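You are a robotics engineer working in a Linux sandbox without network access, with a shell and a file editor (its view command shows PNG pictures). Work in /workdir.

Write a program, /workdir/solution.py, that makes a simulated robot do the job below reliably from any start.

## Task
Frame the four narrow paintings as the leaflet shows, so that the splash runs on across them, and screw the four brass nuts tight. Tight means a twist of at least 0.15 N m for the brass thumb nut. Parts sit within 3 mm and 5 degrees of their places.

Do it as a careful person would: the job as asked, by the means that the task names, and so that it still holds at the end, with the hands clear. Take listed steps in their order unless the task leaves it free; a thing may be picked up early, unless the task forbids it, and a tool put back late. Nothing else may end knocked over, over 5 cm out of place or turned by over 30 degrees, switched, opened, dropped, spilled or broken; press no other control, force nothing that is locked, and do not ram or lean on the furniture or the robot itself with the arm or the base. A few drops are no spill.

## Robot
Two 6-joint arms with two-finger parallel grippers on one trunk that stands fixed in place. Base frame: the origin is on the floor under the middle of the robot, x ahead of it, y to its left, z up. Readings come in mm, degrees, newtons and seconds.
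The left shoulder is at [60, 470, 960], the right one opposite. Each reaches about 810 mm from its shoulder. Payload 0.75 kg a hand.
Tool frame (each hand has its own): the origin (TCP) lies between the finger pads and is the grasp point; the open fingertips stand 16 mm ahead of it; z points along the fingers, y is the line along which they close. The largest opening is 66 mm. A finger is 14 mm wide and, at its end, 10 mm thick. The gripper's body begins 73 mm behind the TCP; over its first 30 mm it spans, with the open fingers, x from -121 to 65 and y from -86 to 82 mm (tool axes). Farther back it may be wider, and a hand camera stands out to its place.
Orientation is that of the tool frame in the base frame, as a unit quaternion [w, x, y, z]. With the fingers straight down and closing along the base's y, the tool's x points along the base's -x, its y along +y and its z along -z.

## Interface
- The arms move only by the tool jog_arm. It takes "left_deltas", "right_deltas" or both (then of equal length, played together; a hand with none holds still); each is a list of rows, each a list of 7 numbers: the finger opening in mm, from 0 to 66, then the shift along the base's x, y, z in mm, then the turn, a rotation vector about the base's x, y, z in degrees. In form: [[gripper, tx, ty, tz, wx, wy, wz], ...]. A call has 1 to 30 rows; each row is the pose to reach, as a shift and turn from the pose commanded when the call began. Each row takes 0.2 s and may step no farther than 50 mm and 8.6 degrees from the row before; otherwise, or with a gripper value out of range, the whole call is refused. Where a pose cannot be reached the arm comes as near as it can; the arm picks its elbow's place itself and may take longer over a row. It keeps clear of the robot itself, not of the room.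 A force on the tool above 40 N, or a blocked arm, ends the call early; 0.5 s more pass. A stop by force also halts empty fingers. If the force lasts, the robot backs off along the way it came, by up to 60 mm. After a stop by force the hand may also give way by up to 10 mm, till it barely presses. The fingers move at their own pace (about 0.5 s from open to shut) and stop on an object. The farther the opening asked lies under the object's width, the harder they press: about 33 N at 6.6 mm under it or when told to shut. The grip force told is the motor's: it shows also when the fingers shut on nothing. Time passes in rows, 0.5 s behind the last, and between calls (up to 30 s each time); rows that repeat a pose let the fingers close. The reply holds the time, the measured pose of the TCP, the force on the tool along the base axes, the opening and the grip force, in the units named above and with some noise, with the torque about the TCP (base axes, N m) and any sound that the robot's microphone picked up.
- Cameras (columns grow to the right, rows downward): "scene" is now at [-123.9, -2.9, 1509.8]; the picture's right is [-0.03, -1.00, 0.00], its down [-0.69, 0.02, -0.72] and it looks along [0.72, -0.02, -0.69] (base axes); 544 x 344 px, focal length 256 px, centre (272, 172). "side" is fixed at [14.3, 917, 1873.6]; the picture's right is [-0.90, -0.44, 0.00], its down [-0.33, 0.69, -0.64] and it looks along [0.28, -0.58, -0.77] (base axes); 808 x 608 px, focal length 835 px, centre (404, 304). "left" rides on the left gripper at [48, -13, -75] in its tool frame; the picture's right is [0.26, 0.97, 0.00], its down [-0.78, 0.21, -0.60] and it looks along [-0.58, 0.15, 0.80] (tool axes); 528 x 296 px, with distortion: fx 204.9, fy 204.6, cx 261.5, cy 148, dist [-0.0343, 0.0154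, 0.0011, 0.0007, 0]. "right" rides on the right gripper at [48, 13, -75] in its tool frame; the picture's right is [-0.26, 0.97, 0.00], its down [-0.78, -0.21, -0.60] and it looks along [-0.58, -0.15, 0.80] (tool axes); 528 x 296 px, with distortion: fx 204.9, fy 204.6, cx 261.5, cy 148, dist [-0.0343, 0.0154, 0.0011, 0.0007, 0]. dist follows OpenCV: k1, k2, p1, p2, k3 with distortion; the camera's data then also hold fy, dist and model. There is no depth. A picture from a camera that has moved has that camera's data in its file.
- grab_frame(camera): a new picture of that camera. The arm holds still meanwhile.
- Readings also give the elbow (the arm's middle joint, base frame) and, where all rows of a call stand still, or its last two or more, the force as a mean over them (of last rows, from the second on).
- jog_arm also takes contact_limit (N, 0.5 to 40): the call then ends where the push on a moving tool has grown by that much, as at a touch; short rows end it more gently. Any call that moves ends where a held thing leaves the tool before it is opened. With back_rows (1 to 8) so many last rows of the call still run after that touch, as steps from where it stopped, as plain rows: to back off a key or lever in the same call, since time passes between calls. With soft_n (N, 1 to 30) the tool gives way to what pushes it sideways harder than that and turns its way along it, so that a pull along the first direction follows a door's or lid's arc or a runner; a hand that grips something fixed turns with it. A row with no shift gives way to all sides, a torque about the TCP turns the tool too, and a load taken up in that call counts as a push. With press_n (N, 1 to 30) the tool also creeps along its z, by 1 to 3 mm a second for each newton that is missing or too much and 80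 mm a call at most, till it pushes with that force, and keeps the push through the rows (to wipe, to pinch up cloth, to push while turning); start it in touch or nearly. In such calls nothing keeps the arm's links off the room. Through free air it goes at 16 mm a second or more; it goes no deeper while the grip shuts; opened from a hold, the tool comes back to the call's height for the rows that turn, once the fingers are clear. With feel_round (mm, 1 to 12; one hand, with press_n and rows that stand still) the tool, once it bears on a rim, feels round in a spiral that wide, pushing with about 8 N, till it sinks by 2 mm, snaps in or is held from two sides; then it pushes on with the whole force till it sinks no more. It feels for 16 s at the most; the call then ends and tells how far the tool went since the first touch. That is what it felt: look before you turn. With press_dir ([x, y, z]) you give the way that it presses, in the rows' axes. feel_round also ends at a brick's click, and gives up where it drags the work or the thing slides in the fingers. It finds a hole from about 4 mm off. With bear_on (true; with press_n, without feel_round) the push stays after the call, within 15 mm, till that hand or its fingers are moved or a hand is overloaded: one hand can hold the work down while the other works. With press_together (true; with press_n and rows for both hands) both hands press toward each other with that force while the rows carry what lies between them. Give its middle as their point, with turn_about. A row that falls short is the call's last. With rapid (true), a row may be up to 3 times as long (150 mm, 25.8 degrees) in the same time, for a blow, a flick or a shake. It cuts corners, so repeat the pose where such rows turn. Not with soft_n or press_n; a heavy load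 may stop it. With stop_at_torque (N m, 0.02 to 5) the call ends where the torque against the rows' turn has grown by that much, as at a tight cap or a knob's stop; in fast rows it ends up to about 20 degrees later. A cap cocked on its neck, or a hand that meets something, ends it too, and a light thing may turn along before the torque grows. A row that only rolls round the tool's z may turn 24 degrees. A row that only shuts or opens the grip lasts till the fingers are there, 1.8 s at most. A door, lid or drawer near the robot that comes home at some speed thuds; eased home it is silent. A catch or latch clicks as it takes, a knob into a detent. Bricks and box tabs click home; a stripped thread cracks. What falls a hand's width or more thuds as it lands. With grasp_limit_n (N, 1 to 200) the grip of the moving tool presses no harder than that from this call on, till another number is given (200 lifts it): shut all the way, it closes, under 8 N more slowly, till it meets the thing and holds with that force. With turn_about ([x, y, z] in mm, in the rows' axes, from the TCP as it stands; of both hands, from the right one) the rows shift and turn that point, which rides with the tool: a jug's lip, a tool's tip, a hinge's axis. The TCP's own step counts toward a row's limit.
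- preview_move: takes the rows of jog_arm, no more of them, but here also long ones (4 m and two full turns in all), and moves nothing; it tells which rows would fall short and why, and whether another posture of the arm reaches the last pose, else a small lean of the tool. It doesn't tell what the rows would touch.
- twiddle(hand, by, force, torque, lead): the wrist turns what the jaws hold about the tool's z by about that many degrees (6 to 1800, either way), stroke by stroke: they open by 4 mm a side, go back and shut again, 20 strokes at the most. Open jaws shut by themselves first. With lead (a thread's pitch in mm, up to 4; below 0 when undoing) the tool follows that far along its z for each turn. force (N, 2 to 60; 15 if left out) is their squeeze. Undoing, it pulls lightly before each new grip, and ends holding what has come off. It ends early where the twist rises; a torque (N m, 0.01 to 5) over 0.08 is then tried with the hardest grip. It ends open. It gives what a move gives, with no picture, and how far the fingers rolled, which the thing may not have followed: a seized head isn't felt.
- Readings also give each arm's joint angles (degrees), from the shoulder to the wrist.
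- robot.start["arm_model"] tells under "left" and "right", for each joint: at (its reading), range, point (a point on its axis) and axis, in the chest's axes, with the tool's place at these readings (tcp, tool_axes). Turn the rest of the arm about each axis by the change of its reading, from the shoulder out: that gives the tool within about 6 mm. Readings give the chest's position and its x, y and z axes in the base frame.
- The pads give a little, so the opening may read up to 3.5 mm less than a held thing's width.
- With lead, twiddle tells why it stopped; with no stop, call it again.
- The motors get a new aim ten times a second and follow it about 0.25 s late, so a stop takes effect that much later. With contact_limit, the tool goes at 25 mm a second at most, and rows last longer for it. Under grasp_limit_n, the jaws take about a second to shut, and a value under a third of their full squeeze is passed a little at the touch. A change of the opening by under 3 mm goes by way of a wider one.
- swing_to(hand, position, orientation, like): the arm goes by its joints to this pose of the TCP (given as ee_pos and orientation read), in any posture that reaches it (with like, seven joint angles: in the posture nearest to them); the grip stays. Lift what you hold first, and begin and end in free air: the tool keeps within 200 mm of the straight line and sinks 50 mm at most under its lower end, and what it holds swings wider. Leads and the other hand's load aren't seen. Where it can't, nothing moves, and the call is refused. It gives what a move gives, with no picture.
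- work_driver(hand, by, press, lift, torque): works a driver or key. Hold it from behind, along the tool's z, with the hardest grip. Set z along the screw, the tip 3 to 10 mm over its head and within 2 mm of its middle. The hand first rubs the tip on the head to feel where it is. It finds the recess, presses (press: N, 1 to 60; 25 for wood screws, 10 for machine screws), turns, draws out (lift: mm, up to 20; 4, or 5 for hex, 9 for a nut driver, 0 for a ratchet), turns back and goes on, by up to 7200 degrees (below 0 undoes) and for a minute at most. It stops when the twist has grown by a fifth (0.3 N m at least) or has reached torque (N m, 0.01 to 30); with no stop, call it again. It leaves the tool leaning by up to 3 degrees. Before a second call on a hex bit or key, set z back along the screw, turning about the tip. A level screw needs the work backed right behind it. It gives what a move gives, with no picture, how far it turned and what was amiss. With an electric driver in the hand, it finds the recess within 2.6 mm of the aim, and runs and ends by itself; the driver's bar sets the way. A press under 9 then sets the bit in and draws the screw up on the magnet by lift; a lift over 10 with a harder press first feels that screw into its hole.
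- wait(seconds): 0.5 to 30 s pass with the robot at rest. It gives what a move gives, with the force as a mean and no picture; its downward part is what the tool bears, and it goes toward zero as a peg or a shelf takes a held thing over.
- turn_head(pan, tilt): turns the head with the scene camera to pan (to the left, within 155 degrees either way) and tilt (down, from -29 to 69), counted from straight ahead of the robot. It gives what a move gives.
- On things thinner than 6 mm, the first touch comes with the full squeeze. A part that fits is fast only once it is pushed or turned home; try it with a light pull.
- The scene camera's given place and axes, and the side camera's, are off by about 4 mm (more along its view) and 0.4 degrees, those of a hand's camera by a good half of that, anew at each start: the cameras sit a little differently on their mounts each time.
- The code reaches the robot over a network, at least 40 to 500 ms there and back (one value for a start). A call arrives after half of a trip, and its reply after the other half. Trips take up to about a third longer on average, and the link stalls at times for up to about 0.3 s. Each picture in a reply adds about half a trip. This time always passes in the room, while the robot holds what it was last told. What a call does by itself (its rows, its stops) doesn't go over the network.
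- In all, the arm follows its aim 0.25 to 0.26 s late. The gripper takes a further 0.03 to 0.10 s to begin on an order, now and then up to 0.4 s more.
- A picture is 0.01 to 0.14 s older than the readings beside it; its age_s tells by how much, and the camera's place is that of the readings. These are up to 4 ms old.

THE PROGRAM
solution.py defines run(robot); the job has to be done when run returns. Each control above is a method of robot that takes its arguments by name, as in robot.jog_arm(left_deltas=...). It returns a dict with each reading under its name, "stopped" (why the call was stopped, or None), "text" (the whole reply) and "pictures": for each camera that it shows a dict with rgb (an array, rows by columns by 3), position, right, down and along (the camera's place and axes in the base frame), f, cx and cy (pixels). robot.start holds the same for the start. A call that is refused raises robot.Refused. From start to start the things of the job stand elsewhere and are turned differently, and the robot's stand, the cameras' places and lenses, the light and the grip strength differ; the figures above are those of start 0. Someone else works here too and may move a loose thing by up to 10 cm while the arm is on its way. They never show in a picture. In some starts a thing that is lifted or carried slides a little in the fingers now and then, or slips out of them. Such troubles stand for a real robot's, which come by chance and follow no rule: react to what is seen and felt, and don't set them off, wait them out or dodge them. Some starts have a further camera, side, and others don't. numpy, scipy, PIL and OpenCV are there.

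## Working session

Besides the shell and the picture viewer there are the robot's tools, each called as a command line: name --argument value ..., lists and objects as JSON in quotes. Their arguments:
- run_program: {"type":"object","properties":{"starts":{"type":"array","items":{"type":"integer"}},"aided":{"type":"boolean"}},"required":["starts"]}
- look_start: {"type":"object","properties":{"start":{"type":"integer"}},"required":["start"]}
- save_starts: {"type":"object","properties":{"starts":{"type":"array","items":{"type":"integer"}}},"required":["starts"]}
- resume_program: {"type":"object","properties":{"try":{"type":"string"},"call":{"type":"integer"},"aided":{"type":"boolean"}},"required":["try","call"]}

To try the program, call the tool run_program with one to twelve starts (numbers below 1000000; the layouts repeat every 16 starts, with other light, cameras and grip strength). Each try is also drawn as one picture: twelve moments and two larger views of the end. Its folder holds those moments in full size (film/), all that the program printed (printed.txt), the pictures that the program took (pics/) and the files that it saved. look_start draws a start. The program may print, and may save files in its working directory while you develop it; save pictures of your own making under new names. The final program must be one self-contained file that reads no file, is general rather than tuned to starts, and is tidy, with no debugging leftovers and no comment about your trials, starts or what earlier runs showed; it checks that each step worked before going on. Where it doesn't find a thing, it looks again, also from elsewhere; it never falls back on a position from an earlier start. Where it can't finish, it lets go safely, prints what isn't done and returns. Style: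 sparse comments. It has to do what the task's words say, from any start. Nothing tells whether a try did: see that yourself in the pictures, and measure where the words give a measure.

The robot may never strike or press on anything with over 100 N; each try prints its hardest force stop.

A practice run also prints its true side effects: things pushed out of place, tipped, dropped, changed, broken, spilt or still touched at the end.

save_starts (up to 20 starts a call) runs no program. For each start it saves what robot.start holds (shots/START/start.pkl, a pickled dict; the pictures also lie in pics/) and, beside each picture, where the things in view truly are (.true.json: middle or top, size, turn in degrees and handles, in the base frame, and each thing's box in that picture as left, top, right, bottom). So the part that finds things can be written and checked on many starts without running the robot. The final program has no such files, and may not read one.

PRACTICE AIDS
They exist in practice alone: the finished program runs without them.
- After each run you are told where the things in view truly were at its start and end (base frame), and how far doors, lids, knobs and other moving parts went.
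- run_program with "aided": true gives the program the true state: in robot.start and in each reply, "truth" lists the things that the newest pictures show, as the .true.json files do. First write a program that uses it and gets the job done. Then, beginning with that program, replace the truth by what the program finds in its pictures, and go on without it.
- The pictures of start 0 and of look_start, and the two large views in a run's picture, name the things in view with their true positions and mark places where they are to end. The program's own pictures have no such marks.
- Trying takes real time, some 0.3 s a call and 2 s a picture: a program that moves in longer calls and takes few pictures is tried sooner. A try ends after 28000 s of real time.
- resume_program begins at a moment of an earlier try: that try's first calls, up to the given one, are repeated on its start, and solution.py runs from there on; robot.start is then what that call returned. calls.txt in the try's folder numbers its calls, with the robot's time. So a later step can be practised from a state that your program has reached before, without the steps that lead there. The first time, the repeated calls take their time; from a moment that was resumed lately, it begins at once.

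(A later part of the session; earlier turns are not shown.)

View /workdir/pics/leaf0.png

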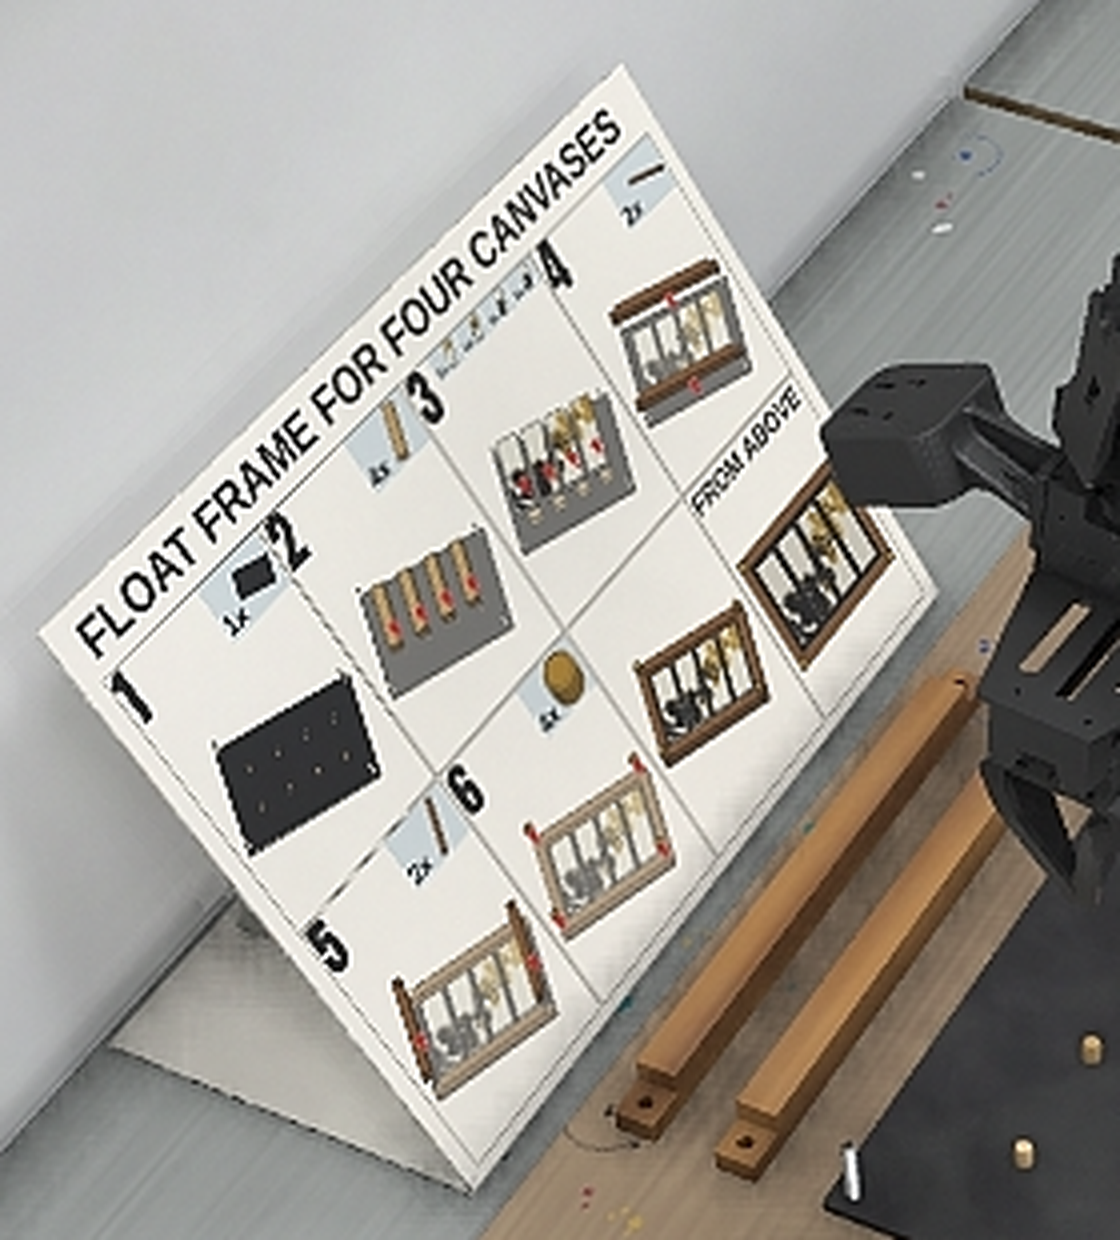

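View /workdir/pics/tab0.png

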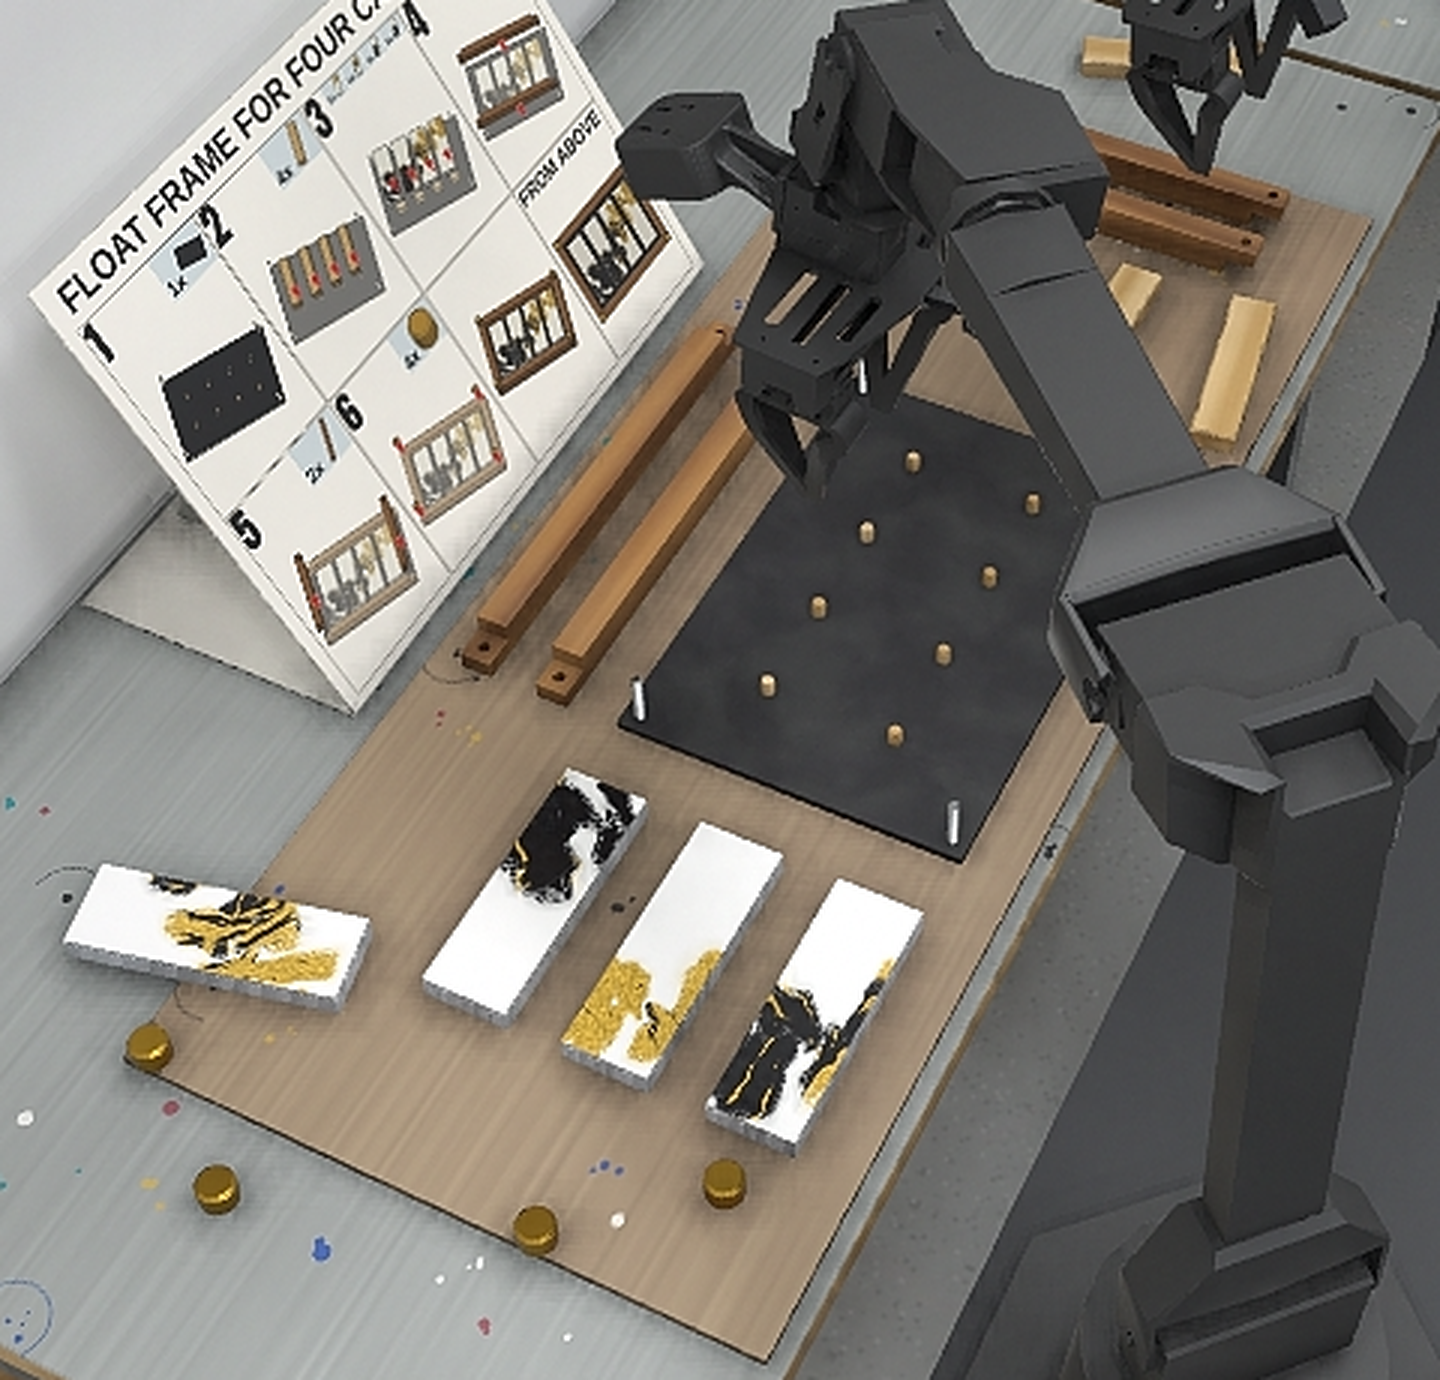

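```bash
cd /workdir; python -c "
import pickle,json,glob
from PIL import Image
for s in range(16):
    d=pickle.load(open(f'shots/{s}/start.pkl','rb'))
    print('start',s,d['left_ee_pos'],d['right_ee_pos'],d['head pan, tilt'],d['chest position'],{c:(p['rgb'].shape,p['f']) for c,p in d['pictures'].items()}, d['pictures']['scene']['position'])
    th={}
    for f in glob.glob(f'shots/{s}/pics/*.true.json'):
        for t in json.load(open(f))['things']:
            th[(t['name'],tuple(t['centre']))]=t
    by={}
    for (n,c),t in sorted(th.items()): by.setdefault(n,[]).append('(%d,%d,%d|%d%s)'%(c[0],c[1],c[2],t['yaw'],' T%d'%t['tilt'] if t['tilt'] else ''))
    for n,v in by.items(): print('   ',n,[t['size'] for k,t in th.items() if k[0]==n][0],' '.join(v))
W=Image.new('RGB',(544*3,344*3))
for s in range(9): W.paste(Image.open(f'shots/{s}/pics/000_scene.png'),(544*(s%3),344*(s//3)))
W.save('pics/all_a.png')
W=Image.new('RGB',(544*3,344*3))
for s in range(9,16): W.paste(Image.open(f'shots/{s}/pics/000_scene.png'),(544*(s%3),344*((s-9)//3)))
W.save('pics/all_b.png')
"
```

```text
start 0 [356.4, 219.5, 1072.1] [283.6, -60.8, 1071.0] [-2.0, 43.9] [-0.1, -0.1, 959.9] {'scene': ((344, 544, 3), 255.7), 'right': ((296, 528, 3), 204.9), 'left': ((296, 528, 3), 204.9), 'side': ((608, 808, 3), 835.2)} [-123.9   -2.9 1509.8]
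    brass thumb nut [21.0, 21.0, 16.0] (321,426,754|-93) (391,488,754|-97) (545,535,748|-91)
    frame backboard [309.0, 214.0, 39.0] (403,45,765|-90)
    long frame rail [309.0, 20.0, 24.0] (552,45,758|-90) (602,45,758|-90)
    mounting block [129.0, 29.0, 15.0] (295,-216,753|-82) (381,-210,753|-90) (447,-501,747|19) (497,-229,753|-126)
    narrow painting [50.0, 150.0, 16.0] (323,320,754|-180) (406,320,754|0) (489,320,754|0) (626,417,754|103)
    short frame rail [214.0, 20.0, 24.0] (423,-370,758|0) (423,-318,758|0)
start 1 [331.5, 124.9, 1026.9] [318.3, -154.9, 1040.1] [-2.7, 57.9] [0.0, 0.0, 960.2] {'scene': ((344, 544, 3), 209.2), 'right': ((296, 528, 3), 204.9), 'left': ((296, 528, 3), 204.9), 'side': ((608, 808, 3), 729.2)} [-137.4   -3.4 1491. ]
    brass thumb nut [21.0, 21.0, 16.0] (369,470,748|47) (419,471,748|-59) (629,415,754|-162)
    frame backboard [309.0, 214.0, 39.0] (403,-5,765|-90)
    long frame rail [309.0, 20.0, 24.0] (552,-5,758|-90) (602,-5,758|-90)
    mounting block [129.0, 29.0, 15.0] (313,-260,753|-90) (428,-320,753|2) (459,-510,751|-121 T3) (584,-256,753|119)
    narrow painting [50.0, 150.0, 16.0] (301,248,754|-12) (406,270,754|0) (489,270,754|0) (630,299,754|-152)
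    short frame rail [214.0, 20.0, 24.0] (423,-420,758|0) (423,-368,758|0)
start 2 [327.5, 133.7, 1018.7] [388.4, -154.8, 955.2] [-4.0, 47.1] [0.1, 0.1, 959.9] {'scene': ((344, 544, 3), 254.5), 'right': ((296, 528, 3), 204.9), 'left': ((296, 528, 3), 204.9), 'side': ((608, 808, 3), 835.2)} [-126.8   -5.6 1505.2]
    brass thumb nut [21.0, 21.0, 16.0] (366,507,748|110) (379,454,751|-13 T22) (561,253,754|95)
    frame backboard [309.0, 214.0, 39.0] (403,-5,765|-90)
    long frame rail [309.0, 20.0, 24.0] (552,-5,758|-90) (602,-5,758|-90)
    mounting block [129.0, 29.0, 15.0] (322,-255,753|-49) (348,-528,747|-135) (490,-237,753|-117) (618,-277,753|163)
    narrow painting [50.0, 150.0, 16.0] (299,280,754|-171) (393,244,754|-171) (595,405,754|-86) (642,317,753|-90 T4)
    short frame rail [214.0, 20.0, 24.0] (423,-420,758|0) (423,-368,758|0)
start 3 [335.5, 113.3, 993.7] [306.6, -178.3, 1083.9] [-1.3, 41.9] [-0.0, -0.0, 959.9] {'scene': ((344, 544, 3), 230.7), 'right': ((296, 528, 3), 204.9), 'left': ((296, 528, 3), 204.9), 'side': ((608, 808, 3), 666.3)} [-122.5   -1.9 1512.6]
    brass thumb nut [21.0, 21.0, 16.0] (548,450,748|67) (554,360,754|154) (638,350,752|-55 T31)
    frame backboard [309.0, 214.0, 39.0] (403,-55,765|-90)
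    long frame rail [309.0, 20.0, 24.0] (552,-55,758|-90) (602,-55,758|-90)
    mounting block [129.0, 29.0, 15.0] (313,-310,753|-90) (381,-310,753|-90) (449,-310,753|-90) (597,-308,753|67)
    narrow painting [50.0, 150.0, 16.0] (323,220,754|-180) (410,445,752|-8 T3) (489,220,754|0) (629,216,754|-106)
    short frame rail [214.0, 20.0, 24.0] (364,-485,758|-170) (423,-418,758|0)
start 4 [373.2, 188.2, 989.2] [277.5, -83.8, 1057.4] [2.5, 46.5] [-0.1, -0.1, 960.1] {'scene': ((344, 544, 3), 241.7), 'right': ((296, 528, 3), 204.9), 'left': ((296, 528, 3), 204.9), 'side': ((608, 808, 3), 726.9)} [-126.1    3.5 1506.1]
    brass thumb nut [21.0, 21.0, 16.0] (271,426,754|42) (566,176,754|170) (614,244,754|31)
    frame backboard [309.0, 214.0, 39.0] (403,-5,765|-90)
    long frame rail [309.0, 20.0, 24.0] (552,-5,758|-90) (602,-5,758|-90)
    mounting block [129.0, 29.0, 15.0] (313,-260,753|-90) (356,-243,753|91) (482,-529,747|-160) (528,-244,753|65)
    narrow painting [50.0, 150.0, 16.0] (323,270,754|-180) (406,270,754|0) (489,270,754|0) (654,362,753|77 T3)
    short frame rail [214.0, 20.0, 24.0] (423,-420,758|0) (423,-368,758|0)
start 5 [328.2, 133.5, 1005.4] [333.6, -119.0, 1017.2] [-11.3, 63.0] [-0.2, 0.1, 959.9] {'scene': ((344, 544, 3), 207.9), 'right': ((296, 528, 3), 204.9), 'left': ((296, 528, 3), 204.9), 'side': ((608, 808, 3), 835.2)} [-144.5  -12.5 1485.1]
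    brass thumb nut [21.0, 21.0, 16.0] (332,483,748|-139) (557,375,754|34) (606,433,754|-135)
    frame backboard [309.0, 214.0, 39.0] (403,-5,765|-90)
    long frame rail [309.0, 20.0, 24.0] (552,-5,758|-90) (602,-5,758|-90)
    mounting block [129.0, 29.0, 15.0] (332,-284,753|162) (399,-534,747|-42) (449,-260,753|-90) (562,-292,753|38)
    narrow painting [50.0, 150.0, 16.0] (323,270,754|-180) (406,270,754|0) (483,450,754|-176 T4) (556,264,754|-30)
    short frame rail [214.0, 20.0, 24.0] (423,-420,758|0) (423,-368,758|0)
start 6 [324.7, 142.3, 1026.1] [332.7, -120.4, 1017.6] [-2.4, 58.7] [0.1, -0.1, 959.9] {'scene': ((344, 544, 3), 244.5), 'right': ((296, 528, 3), 204.9), 'left': ((296, 528, 3), 204.9), 'side': ((608, 808, 3), 835.2)} [-138.3   -2.9 1490. ]
    brass thumb nut [21.0, 21.0, 16.0] (414,522,748|58) (426,382,754|-45) (489,452,752|81 T24)
    frame backboard [309.0, 214.0, 39.0] (403,-5,765|-90)
    long frame rail [309.0, 20.0, 24.0] (552,-5,758|-90) (602,-5,758|-90)
    mounting block [129.0, 29.0, 15.0] (313,-260,753|-90) (381,-260,753|-90) (449,-260,753|-90) (545,-246,753|-170)
    narrow painting [50.0, 150.0, 16.0] (323,270,754|-180) (406,270,754|0) (489,270,754|0) (574,260,754|6)
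    short frame rail [214.0, 20.0, 24.0] (365,-465,756|172 T12) (423,-368,758|0)
start 7 [324.8, 142.1, 1058.7] [331.1, -124.9, 1018.6] [-9.1, 52.5] [-0.1, -0.1, 959.9] {'scene': ((344, 544, 3), 246.8), 'right': ((296, 528, 3), 204.9), 'left': ((296, 528, 3), 204.9), 'side': ((608, 808, 3), 688.7)} [-132.6  -11.9 1497.8]
    brass thumb nut [21.0, 21.0, 16.0] (508,362,754|165) (592,136,754|116) (739,263,748|-7)
    frame backboard [309.0, 214.0, 39.0] (403,-55,765|-90)
    long frame rail [309.0, 20.0, 24.0] (543,111,758|88) (602,-55,758|-90)
    mounting block [129.0, 29.0, 15.0] (313,-310,753|-90) (392,-582,747|-32) (411,-318,753|-48) (599,-342,753|59)
    narrow painting [50.0, 150.0, 16.0] (323,220,754|-180) (406,220,754|0) (484,462,748|121) (489,220,754|0)
    short frame rail [214.0, 20.0, 24.0] (423,-470,758|0) (423,-418,758|0)
start 8 [288.1, 35.3, 1060.3] [475.4, -321.2, 988.3] [0.2, 41.5] [0.1, -0.0, 960.0] {'scene': ((344, 544, 3), 207.6), 'right': ((296, 528, 3), 204.9), 'left': ((296, 528, 3), 204.9), 'side': ((608, 808, 3), 835.2)} [-1.2210e+02  4.0000e-01  1.5132e+03]
    brass thumb nut [21.0, 21.0, 16.0] (302,389,748|-53) (346,401,748|67) (567,96,754|178)
    frame backboard [309.0, 214.0, 39.0] (403,-105,765|-90)
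    long frame rail [309.0, 20.0, 24.0] (552,-105,758|-90) (602,-105,758|-90)
    mounting block [129.0, 29.0, 15.0] (313,-360,753|-90) (381,-382,753|-73) (426,-635,747|150) (449,-360,753|-90)
    narrow painting [50.0, 150.0, 16.0] (323,170,754|-180) (441,203,754|-12) (475,376,752|-11 T3) (624,214,754|-17)
    short frame rail [214.0, 20.0, 24.0] (423,-520,758|0) (581,-372,758|18)
start 9 [272.5, 99.1, 1060.3] [372.7, -189.8, 1010.7] [1.2, 55.2] [0.0, 0.0, 959.8] {'scene': ((344, 544, 3), 264.8), 'right': ((296, 528, 3), 204.9), 'left': ((296, 528, 3), 204.9), 'side': ((608, 808, 3), 546.1)} [-134.4    1.5 1494.3]
    brass thumb nut [21.0, 21.0, 16.0] (345,445,754|178) (367,394,754|-45) (423,521,748|-54)
    frame backboard [309.0, 214.0, 39.0] (403,-5,765|-90)
    long frame rail [309.0, 20.0, 24.0] (552,-5,758|-90) (602,-5,758|-90)
    mounting block [129.0, 29.0, 15.0] (313,-260,753|-90) (381,-260,753|-90) (512,-247,753|170) (571,-371,753|87)
    narrow painting [50.0, 150.0, 16.0] (323,270,754|-180) (406,270,754|0) (489,270,754|0) (560,367,754|4)
    short frame rail [214.0, 20.0, 24.0] (374,-466,757|-163 T8) (423,-368,758|0)
start 10 [363.0, 208.0, 1033.8] [339.3, -100.5, 1002.2] [6.8, 48.5] [-0.2, -0.0, 960.0] {'scene': ((344, 544, 3), 218.3), 'right': ((296, 528, 3), 204.9), 'left': ((296, 528, 3), 204.9), 'side': ((608, 808, 3), 705.0)} [-128.3    9.3 1503.2]
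    brass thumb nut [21.0, 21.0, 16.0] (334,528,748|-80) (362,485,748|-74) (588,489,748|-136)
    frame backboard [309.0, 214.0, 39.0] (403,-5,765|-90)
    long frame rail [309.0, 20.0, 24.0] (552,-5,758|-90) (602,-5,758|-90)
    mounting block [129.0, 29.0, 15.0] (313,-260,753|-90) (430,-246,753|98) (517,-260,753|-90) (612,-285,753|-92)
    narrow painting [50.0, 150.0, 16.0] (323,270,754|-180) (442,315,754|-56) (572,270,754|-180) (655,334,752|-167 T5)
    short frame rail [214.0, 20.0, 24.0] (376,-526,752|174) (475,-393,758|24)
start 11 [317.1, 157.1, 1057.9] [337.3, -104.8, 977.5] [9.3, 52.7] [0.2, 0.2, 960.1] {'scene': ((344, 544, 3), 236.9), 'right': ((296, 528, 3), 204.9), 'left': ((296, 528, 3), 204.9), 'side': ((608, 808, 3), 835.2)} [-132.8   12.1 1497.6]
    brass thumb nut [21.0, 21.0, 16.0] (338,578,748|165) (482,585,748|147) (641,343,751|88 T23)
    frame backboard [309.0, 214.0, 39.0] (403,95,765|-90)
    long frame rail [309.0, 20.0, 24.0] (552,95,758|-90) (602,95,758|-90)
    mounting block [129.0, 29.0, 15.0] (313,-160,753|-90) (381,-160,753|-90) (449,-160,753|-90) (548,-144,753|-122)
    narrow painting [50.0, 150.0, 16.0] (324,392,754|175) (406,370,754|0) (489,370,754|0) (572,370,754|180)
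    short frame rail [214.0, 20.0, 24.0] (423,-268,758|0) (429,-366,757|-14 T9)
start 12 [282.9, 64.5, 1082.3] [364.4, -258.9, 1081.1] [2.8, 56.9] [-0.0, 0.1, 959.9] {'scene': ((344, 544, 3), 228.7), 'right': ((296, 528, 3), 204.9), 'left': ((296, 528, 3), 204.9), 'side': ((608, 808, 3), 643.5)} [-136.2    3.5 1492.3]
    brass thumb nut [21.0, 21.0, 16.0] (287,319,754|-18) (360,281,754|-38) (420,283,754|13)
    frame backboard [309.0, 214.0, 39.0] (403,-105,765|-90)
    long frame rail [309.0, 20.0, 24.0] (552,-105,758|-90) (602,-105,758|-90)
    mounting block [129.0, 29.0, 15.0] (325,-373,753|-19) (449,-360,753|-90) (469,-597,747|176) (563,-378,753|53)
    narrow painting [50.0, 150.0, 16.0] (323,170,754|-180) (406,170,754|0) (533,183,754|13) (555,401,748|-69)
    short frame rail [214.0, 20.0, 24.0] (423,-520,758|0) (423,-468,758|0)
start 13 [319.8, 153.6, 1043.6] [330.6, -127.0, 1034.5] [2.7, 47.8] [-0.1, -0.0, 960.0] {'scene': ((344, 544, 3), 212.5), 'right': ((296, 528, 3), 204.9), 'left': ((296, 528, 3), 204.9), 'side': ((608, 808, 3), 835.2)} [-127.3    3.7 1504.2]
    brass thumb nut [21.0, 21.0, 16.0] (382,365,754|-64) (475,482,754|122) (666,447,754|-106)
    frame backboard [309.0, 214.0, 39.0] (453,45,765|-90)
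    long frame rail [309.0, 20.0, 24.0] (602,45,758|-90) (652,45,758|-90)
    mounting block [129.0, 29.0, 15.0] (388,-180,753|-36) (499,-210,753|-90) (567,-210,753|-90) (647,-201,753|-110)
    narrow painting [50.0, 150.0, 16.0] (456,320,754|0) (539,320,754|0) (576,531,752|5 T3) (661,342,754|128)
    short frame rail [214.0, 20.0, 24.0] (414,-449,756|64 T3) (473,-318,758|0)
start 14 [322.4, 146.2, 1002.5] [320.7, -149.8, 1052.4] [-2.2, 39.9] [-0.0, -0.2, 960.0] {'scene': ((344, 544, 3), 206.5), 'right': ((296, 528, 3), 204.9), 'left': ((296, 528, 3), 204.9), 'side': ((608, 808, 3), 835.2)} [-121.1   -3.3 1515.7]
    brass thumb nut [21.0, 21.0, 16.0] (306,406,754|-113) (330,500,748|125) (461,452,752|-5 T24)
    frame backboard [309.0, 214.0, 39.0] (403,-5,765|-90)
    long frame rail [309.0, 20.0, 24.0] (552,-5,758|-90) (602,-5,758|-90)
    mounting block [129.0, 29.0, 15.0] (313,-260,753|-90) (381,-260,753|-90) (474,-282,753|11) (498,-508,747|21)
    narrow painting [50.0, 150.0, 16.0] (323,270,754|-180) (406,270,754|0) (489,270,754|0) (597,340,754|-154)
    short frame rail [214.0, 20.0, 24.0] (423,-420,758|0) (423,-368,758|0)
start 15 [358.8, 215.3, 1019.2] [340.5, -95.8, 1037.0] [3.5, 51.4] [-0.0, -0.1, 960.0] {'scene': ((344, 544, 3), 214.0), 'right': ((296, 528, 3), 204.9), 'left': ((296, 528, 3), 204.9), 'side': ((608, 808, 3), 675.6)} [-130.7    4.6 1499.3]
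    brass thumb nut [21.0, 21.0, 16.0] (342,537,748|172) (394,568,748|-158) (442,545,748|-143)
    frame backboard [309.0, 214.0, 39.0] (403,45,765|-90)
    long frame rail [309.0, 20.0, 24.0] (552,45,758|-90) (602,45,758|-90)
    mounting block [129.0, 29.0, 15.0] (313,-210,753|-90) (381,-210,753|-90) (517,-210,753|-90) (582,-198,753|-105)
    narrow painting [50.0, 150.0, 16.0] (323,320,754|-180) (406,320,754|0) (529,312,754|71) (688,364,748|7)
    short frame rail [214.0, 20.0, 24.0] (423,-318,758|0) (453,-386,758|1)
```

View /workdir/pics/all_a.png

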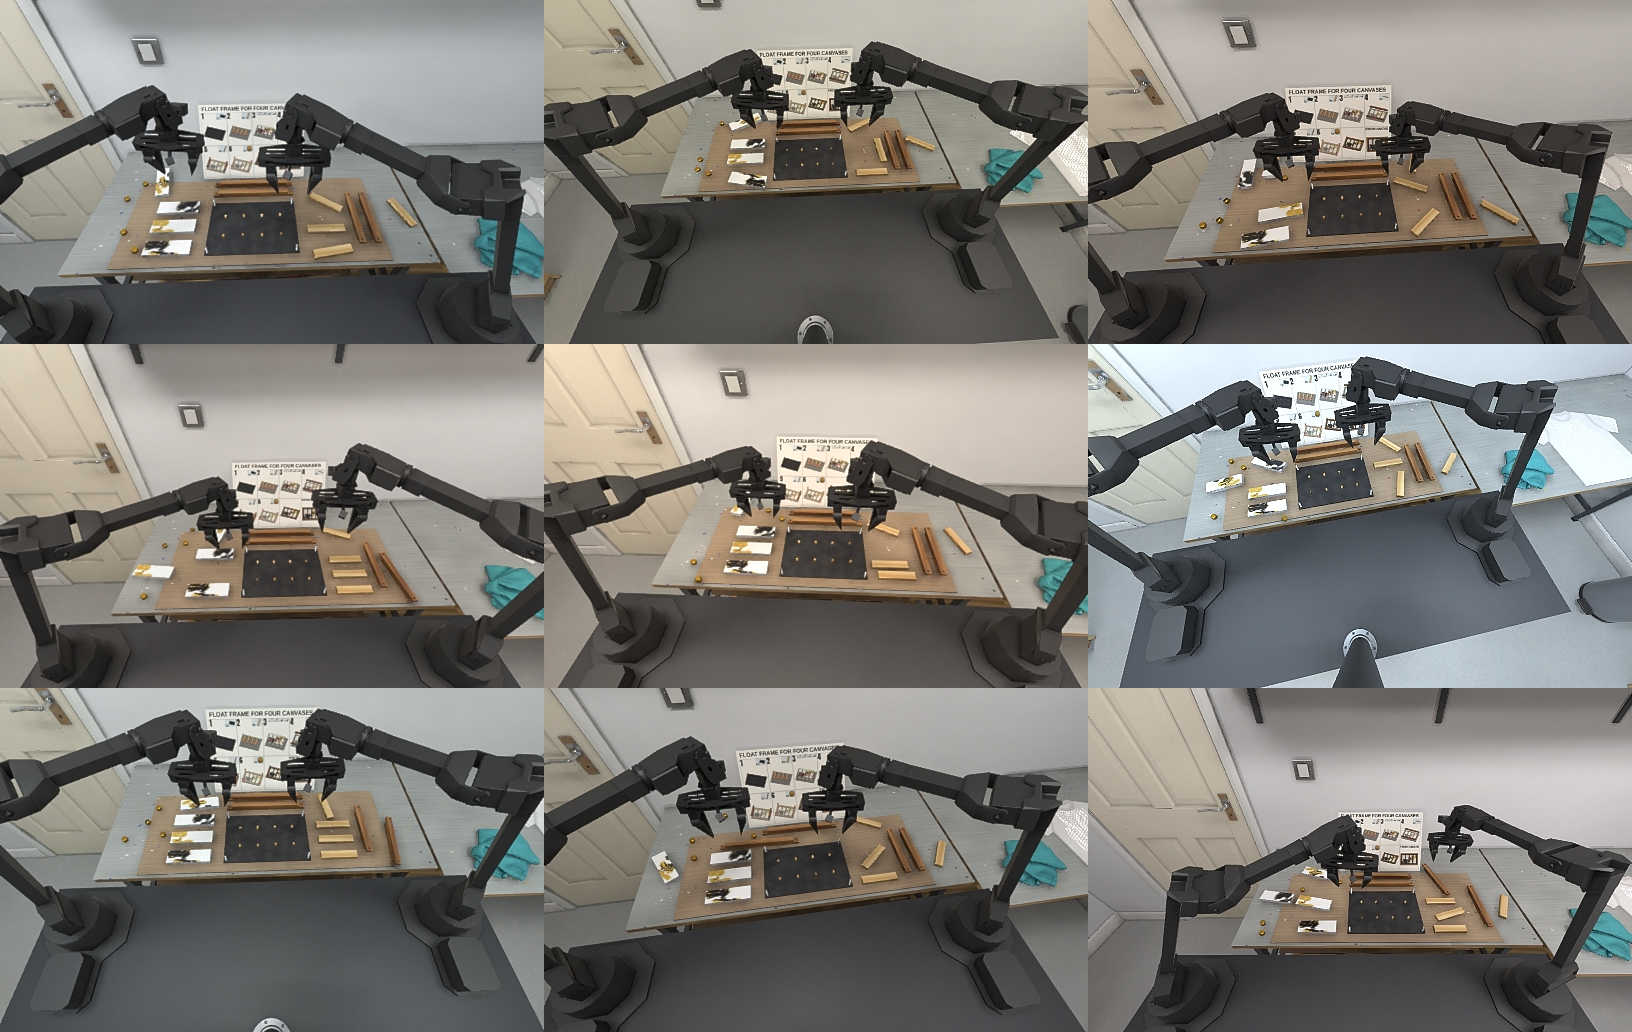

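View /workdir/pics/all_b.png

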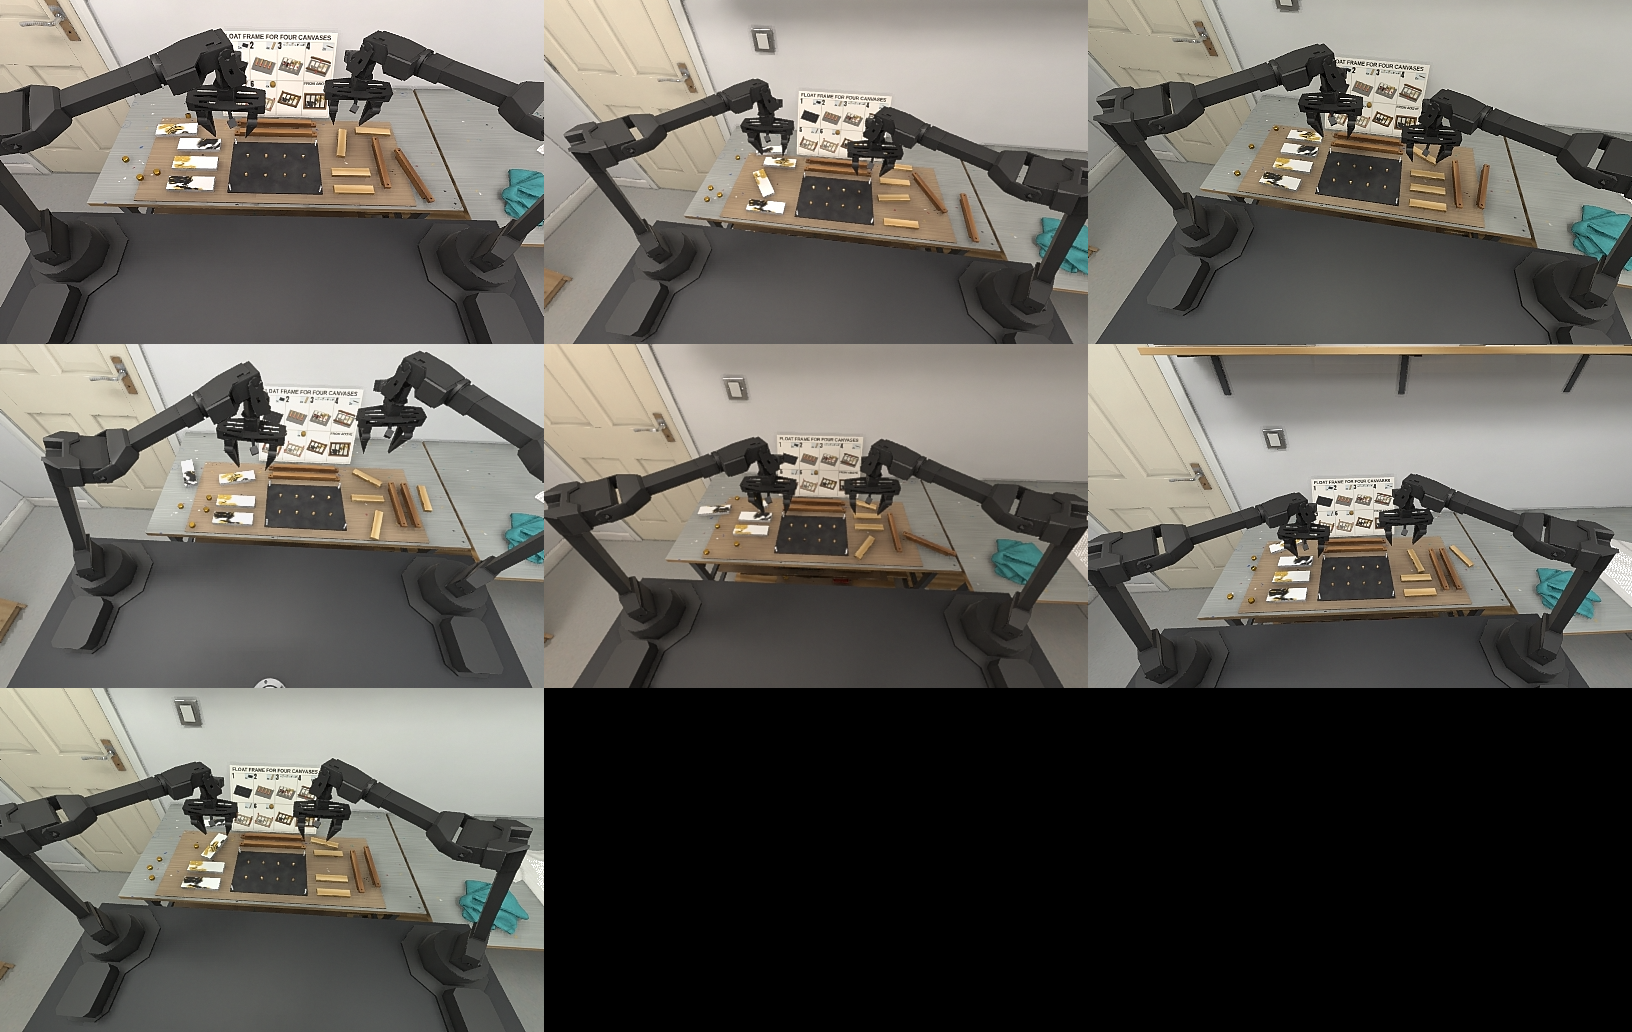

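```bash
mkdir -p /workdir/dev; cd /workdir; cat > dev/base.py <<'EOF'
import time, pickle, os
import numpy as np
from scipy.spatial.transform import Rotation as Rot

def quat_R(q):
    return Rot.from_quat([q[1], q[2], q[3], q[0]]).as_matrix()

DOWN = np.diag([-1.0, 1.0, -1.0])
def down(yaw=0, pitch=0, roll=0):
    return Rot.from_euler('z', yaw, degrees=True).as_matrix() @ DOWN @ Rot.from_euler('yx', [pitch, roll], degrees=True).as_matrix()

class Bot:
    def __init__(s, robot):
        s.r = robot; s.last = robot.start; s.log = []
        s.cmd = {h: (np.array(s.last[h + '_ee_pos']), quat_R(s.last[h + '_orientation'])) for h in ('left', 'right')}
        s.grip = {h: 66 for h in s.cmd}
    def call(s, name, **kw):
        t = time.time()
        r = getattr(s.r, name)(**kw)
        s.log.append((name, kw, r))
        if 'left_ee_pos' in r: s.last = r
        print(len(s.log), name, 'real %.1f' % (time.time() - t), 'pics', list(r.get('pictures', {})), 't', r.get('time'), r.get('stopped'))
        return r
    def pose(s, h):
        return np.array(s.last[h + '_ee_pos']), quat_R(s.last[h + '_orientation'])
    def move(s, h, p=None, R=None, g=None, step=30, hold=0, **kw):
        p0, R0 = s.cmd[h]
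        p = p0 if p is None else np.array(p, float); R = R0 if R is None else R
        g = s.grip[h] if g is None else g
        w = Rot.from_matrix(R @ R0.T).as_rotvec(degrees=True); d = p - p0
        n = max(1, int(np.ceil(max(np.linalg.norm(d) / step, np.linalg.norm(w) / 8))))
        rows = [[g, *(d * k / n), *(w * k / n)] for k in range(1, n + 1)]
        rows += [rows[-1]] * hold
        r = s.call('jog_arm', **{h + '_deltas': [[float(x) for x in row] for row in rows]}, **kw)
        s.cmd[h] = (p, R); s.grip[h] = g
        pm, Rm = s.pose(h)
        print('   ', h, 'cmd', p.round(1), 'err', (pm - p).round(1), Rot.from_matrix(Rm @ R.T).as_rotvec(degrees=True).round(2), 'F', r[h + '_contact_force'], 'T', r[h+'_wrist_torque'], 'open', r[h + '_opening'], r[h + '_gripper_force'])
        return r
    def save(s):
        pickle.dump(s.log, open('log.pkl', 'wb'))
EOF
cat dev/base.py > solution.py; cat >> solution.py <<'EOF'

def run(robot):
    print(os.getcwd(), os.listdir('.'), os.cpu_count())
    b = Bot(robot)
    try:
        r = b.move('right', [300, -400, 1050]); print(r['text'])
        r = b.call('grab_frame', camera='scene'); print(r['text']); print(r.keys())
        b.move('left', [420, 45, 1000], down(0))
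        b.call('grab_frame', camera='left')
        b.move('left', [400, 45, 900], down(0))
        b.call('grab_frame', camera='left')
        b.move('left', [400, 45, 830], down(0))
        b.call('grab_frame', camera='left')
        b.move('left', [400, 45, 830], down(0), g=0, hold=4)
        b.call('grab_frame', camera='left')
        b.move('left', [560, 120, 960], down(0, 20))
        b.call('grab_frame', camera='left')
        b.move('left', [580, -30, 940], down(0, 20))
        b.call('grab_frame', camera='left')
        b.move('left', [580, -30, 940], down(0, -20))
        b.call('grab_frame', camera='left')
        b.move('left', [580, 120, 940], down(0, -20))
        b.call('grab_frame', camera='left')
    finally:
        b.save()
EOF
```

```text
(no output)
```

run_program --starts '[0]' --aided true

```text
start 0: the program ran to its end; ended at 22 s after 18 calls; force stops 0; side effects: none; picture: runs/002_start0/film.png
truly, at the start (base frame, mm): frame backboard middle [403.0, 45.0, 765.0], turned -90.0 degrees; mounting block middle [295.0, -216.0, 753.0], turned -82.0 degrees; narrow painting middle [489.0, 320.0, 754.0], turned 0.0 degrees; mounting block middle [381.0, -210.0, 753.0], turned -90.0 degrees; narrow painting middle [323.0, 320.0, 754.0], turned -180.0 degrees; mounting block middle [447.0, -501.0, 747.0], turned 19.0 degrees; narrow painting middle [626.0, 417.0, 754.0], turned 103.0 degrees; mounting block middle [497.0, -229.0, 753.0], turned -126.0 degrees; narrow painting middle [406.0, 320.0, 754.0], turned 0.0 degrees; long frame rail middle [552.0, 45.0, 758.0], turned -90.0 degrees; short frame rail middle [423.0, -318.0, 758.0], turned 0.0 degrees; long frame rail middle [602.0, 45.0, 758.0], turned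 -90.0 degrees; short frame rail middle [423.0, -370.0, 758.0], turned 0.0 degrees; brass thumb nut middle [321.0, 426.0, 754.0], turned -93.0 degrees; brass thumb nut middle [391.0, 488.0, 754.0], turned -97.0 degrees; brass thumb nut middle [545.0, 535.0, 748.0], turned -91.0 degrees
truly, at the end (base frame, mm): frame backboard middle [403.0, 45.0, 765.0], turned -90.0 degrees; mounting block middle [295.0, -216.0, 753.0], turned -82.0 degrees; narrow painting middle [489.0, 320.0, 754.0], turned 0.0 degrees; mounting block middle [381.0, -210.0, 753.0], turned -90.0 degrees; narrow painting middle [323.0, 320.0, 754.0], turned -180.0 degrees; mounting block middle [447.0, -501.0, 747.0], turned 19.0 degrees; narrow painting middle [626.0, 417.0, 754.0], turned 103.0 degrees; mounting block middle [497.0, -229.0, 753.0], turned -126.0 degrees; narrow painting middle [406.0, 320.0, 754.0], turned 0.0 degrees; long frame rail middle [552.0, 45.0, 758.0], turned -90.0 degrees; short frame rail middle [423.0, -318.0, 758.0], turned 0.0 degrees; long frame rail middle [602.0, 45.0, 758.0], turned -90.0 degrees; short frame rail middle [423.0, -370.0, 758.0], turned 0.0 degrees; brass thumb nut middle [321.0, 426.0, 754.0], turned -93.0 degrees; brass thumb nut middle [391.0, 488.0, 754.0], turned -97.0 degrees; brass thumb nut middle [545.0, 535.0, 748.0], turned -91.0 degrees
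t_opening: 66.0
left_gripper_force: 0.2
left_joint angles: [40.2, 6.2, 0.0, 80.0, 0.0, 94.6, 40.1]
left_elbow: [130.2, 412.4, 1251.6]
right_ee_pos: [299.6, -398.7, 1054.5]
right_orientation: [-0.01, -0.002, 1.0, -0.003]
right_contact_force: [4.7, 1.7, 2.8]
right_wrist_torque: [-0.06, 0.17, -0.06]
right_opening: 66.2
right_gripper_force: 0.0
right_joint angles: [16.5, -19.8, 0.0, 111.4, 0.1, 89.6, 16.2]
right_elbow: [16.2, -485.1, 1262.7]
right joints allow a turn about the tool's z of: [160.0, -190.0]
chest position: [-0.1, -0.1, 959.9]
chest axes: [[1.0, 0.0, 0.0], [0.0, 1.0, 0.0], [0.0, 0.0, 1.0]]
head pan, tilt: [-2.0, 43.9]
2 grab_frame real 1.3 pics ['scene'] t None None
taken
dict_keys(['stopped', 'text', 'taken', 'truth', 'pictures'])
3 jog_arm real 1.4 pics [] t 6.1 None
    left cmd [ 420.   45. 1000.] err [-0.5  1.7 -1. ] [ 0.23 -0.11  0.  ] F [-5.8, 7.2, -2.9] T [-0.09, -0.03, -0.04] open 66.0 0.0
4 grab_frame real 1.2 pics ['left'] t None None
5 jog_arm real 1.0 pics [] t 8.2 None
    left cmd [400.  45. 900.] err [ -2.7   4.5 -20.7] [1.95 1.15 0.11] F [9.5, -10.9, -0.7] T [0.12, 0.13, -0.04] open 66.0 0.1
6 grab_frame real 1.3 pics ['left'] t None None
7 jog_arm real 0.8 pics [] t 10.3 None
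    left cmd [400.  45. 830.] err [-1.   1.7  4.9] [-0.34 -0.46  0.  ] F [1.9, -2.3, 2.4] T [0.14, 0.08, -0.03] open 66.0 0.0
8 grab_frame real 1.0 pics ['left'] t None None
9 jog_arm real 1.1 pics [] t 12.9 None
    left cmd [400.  45. 830.] err [-1.4  2.   2. ] [-0.34 -0.46  0.  ] F [2.8, -2.4, 2.4] T [0.16, 0.13, -0.03] open 0.0 26.3
10 grab_frame real 1.1 pics ['left'] t None None
11 jog_arm real 1.1 pics [] t 15.2 None
    left cmd [560. 120. 960.] err [-85.8 -38.2 -68.3] [  0.25 -10.94   0.07] F [-4.0, 4.6, 0.3] T [-0.05, -0.14, 0.06] open 0.0 26.1
12 grab_frame real 1.3 pics ['left'] t None None
13 jog_arm real 0.7 pics [] t 16.7 None
    left cmd [580. -30. 940.] err [-106.1  112.2  -49.3] [  0.25 -10.6    0.07] F [-4.1, 3.0, 0.4] T [-0.11, -0.17, 0.01] open 0.0 25.3
14 grab_frame real 1.1 pics ['left'] t None None
15 jog_arm real 1.2 pics [] t 19.1 None
    left cmd [580. -30. 940.] err [-106.8  114.8  -68.4] [ 1.64 -8.96 -0.06] F [6.6, -8.0, -2.0] T [0.08, 0.07, 0.05] open 0.0 25.8
16 grab_frame real 1.2 pics ['left'] t None None
17 jog_arm real 1.0 pics [] t 21.4 None
    left cmd [580. 120. 940.] err [-106.3  110.7  -60.2] [ 0.87 -9.32 -0.31] F [5.7, -5.0, -1.1] T [0.08, 0.06, 0.09] open 0.0 25.5
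18 grab_frame real 1.2 pics ['left'] t None None
```

```bash
cd /workdir; ls -R runs/002_start0 | head -60; head -30 runs/002_start0/printed.txt; cat runs/002_start0/calls.txt | cut -c1-200; python -c "
import pickle
L=pickle.load(open('runs/002_start0/log.pkl','rb'))
print(L[10][2]['text']); print(L[12][2]['text'][:400])
"
```

```text
runs/002_start0:
calls.txt
film
film.png
log.pkl
pics
printed.txt
solution.py

runs/002_start0/film:
00_0s.png
01_0s.png
02_4s.png
03_4s.png
04_9s.png
05_9s.png
06_15s.png
07_15s.png
08_22s.png
09_22s.png
10_22s.png
11_22s.png

runs/002_start0/pics:
000_left.json
000_left.png
000_right.json
000_right.png
000_scene.json
000_scene.png
000_side.json
000_side.png
002_scene.json
002_scene.png
004_left.json
004_left.png
006_left.json
006_left.png
009_left.json
009_left.png
011_left.json
011_left.png
014_left.json
014_left.png
016_left.json
016_left.png
018_left.json
018_left.png
021_left.json
021_left.png
/workdir/runs/002_start0 ['.link', 'solution.py', 'printed.txt', 'pics'] 2
1 jog_arm real 1.9 pics [] t 3.2 None
    right cmd [ 300. -400. 1050.] err [-0.4  1.3  4.5] [0.34 0.8  0.11] F [4.7, 1.7, 2.8] T [-0.06, 0.17, -0.06] open 66.2 0.0
time: 3.2
left_ee_pos: [356.4, 219.4, 1072.2]
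left_orientation: [-0.004, 0.001, 1.0, 0.004]
left_contact_force: [-0.6, 0.8, -0.1]
left_wrist_torque: [-0.08, -0.03, -0.01]
left_opening: 66.0
left_gripper_force: 0.2
left_joint angles: [40.2, 6.2, 0.0, 80.0, 0.0, 94.6, 40.1]
left_elbow: [130.2, 412.4, 1251.6]
right_ee_pos: [299.6, -398.7, 1054.5]
right_orientation: [-0.01, -0.002, 1.0, -0.003]
right_contact_force: [4.7, 1.7, 2.8]
right_wrist_torque: [-0.06, 0.17, -0.06]
right_opening: 66.2
right_gripper_force: 0.0
right_joint angles: [16.5, -19.8, 0.0, 111.4, 0.1, 89.6, 16.2]
right_elbow: [16.2, -485.1, 1262.7]
right joints allow a turn about the tool's z of: [160.0, -190.0]
chest position: [-0.1, -0.1, 959.9]
chest axes: [[1.0, 0.0, 0.0], [0.0, 1.0, 0.0], [0.0, 0.0, 1.0]]
head pan, tilt: [-2.0, 43.9]
2 grab_frame real 1.3 pics ['scene'] t None None
taken
dict_keys(['stopped', 'text', 'taken', 'truth', 'pictures'])
3 jog_arm real 1.4 pics [] t 6.1 None
    left cmd [ 420.   45. 1000.] err [-0.5  1.7 -1. ] [ 0.23 -0.11  0.  ] F [-5.8, 7.2, -2.9] T [-0.09, -0.03, -0.04] open 66.0 0.0
4 grab_frame real 1.2 pics ['left'] t None None
1 3.2 s jog_arm
2 3.7 s grab_frame
3 6.1 s jog_arm
4 6.4 s grab_frame
5 8.2 s jog_arm
6 8.7 s grab_frame
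7 10.3 s jog_arm
8 10.6 s grab_frame
9 12.9 s jog_arm
10 13.2 s grab_frame
11 15.2 s jog_arm
12 15.5 s grab_frame
13 16.7 s jog_arm
14 17.0 s grab_frame
15 19.1 s jog_arm
16 19.4 s grab_frame
17 21.4 s jog_arm
18 21.7 s grab_frame
time: 15.2
left_ee_pos: [474.2, 81.8, 891.7]
left_orientation: [-0.079, -0.001, 0.997, 0.002]
left_contact_force: [-4.0, 4.6, 0.3]
left_wrist_torque: [-0.05, -0.14, 0.06]
left_opening: 0.0
left_gripper_force: 26.1
left_joint angles: [41.1, 64.8, 0.0, 14.5, 6.1, 107.6, 42.7]
left_elbow: [282.2, 274.4, 1035.4]
left hand out of reach, approached as far as the arm can: row 4 (row 4: the arm is stretched; short by 4.0 mm and 0.0 degrees)
right_ee_pos: [299.2, -400.0, 1054.2]
right_orientation: [-0.009, -0.001, 1.0, -0.002]
right_contact_force: [2.7, 1.5, 0.2]
right_wrist_torque: [-0.02, 0.02, 0.01]
right_opening: 66.2
right_gripper_force: 0.0
right_joint angles: [16.2, -20.1, 0.0, 111.7, 0.1, 89.5, 16.1]
right_elbow: [16.0, -484.5, 1262.1]
left joints allow a turn about the tool's z of: [210.0, -130.0]
chest position: [-0.1, -0.1, 959.9]
chest axes: [[1.0, 0.0, 0.0], [0.0, 1.0, 0.0], [0.0, 0.0, 1.0]]
head pan, tilt: [-2.0, 43.9]
time: 16.7
left_ee_pos: [473.9, 82.2, 890.7]
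left_orientation: [-0.082, -0.001, 0.997, 0.002]
left_contact_force: [-4.1, 3.0, 0.4]
left_wrist_torque: [-0.11, -0.17, 0.01]
left_opening: 0.0
left_gripper_force: 25.3
left_joint angles: [41.0, 65.2, 0.0, 14.1, 6.4, 107.8, 42.6]
left_elbow: [285.4, 276.1, 1031.4]
left hand out of reach, approached as far as the arm can: row 1 (row 1: the arm is stretch
```

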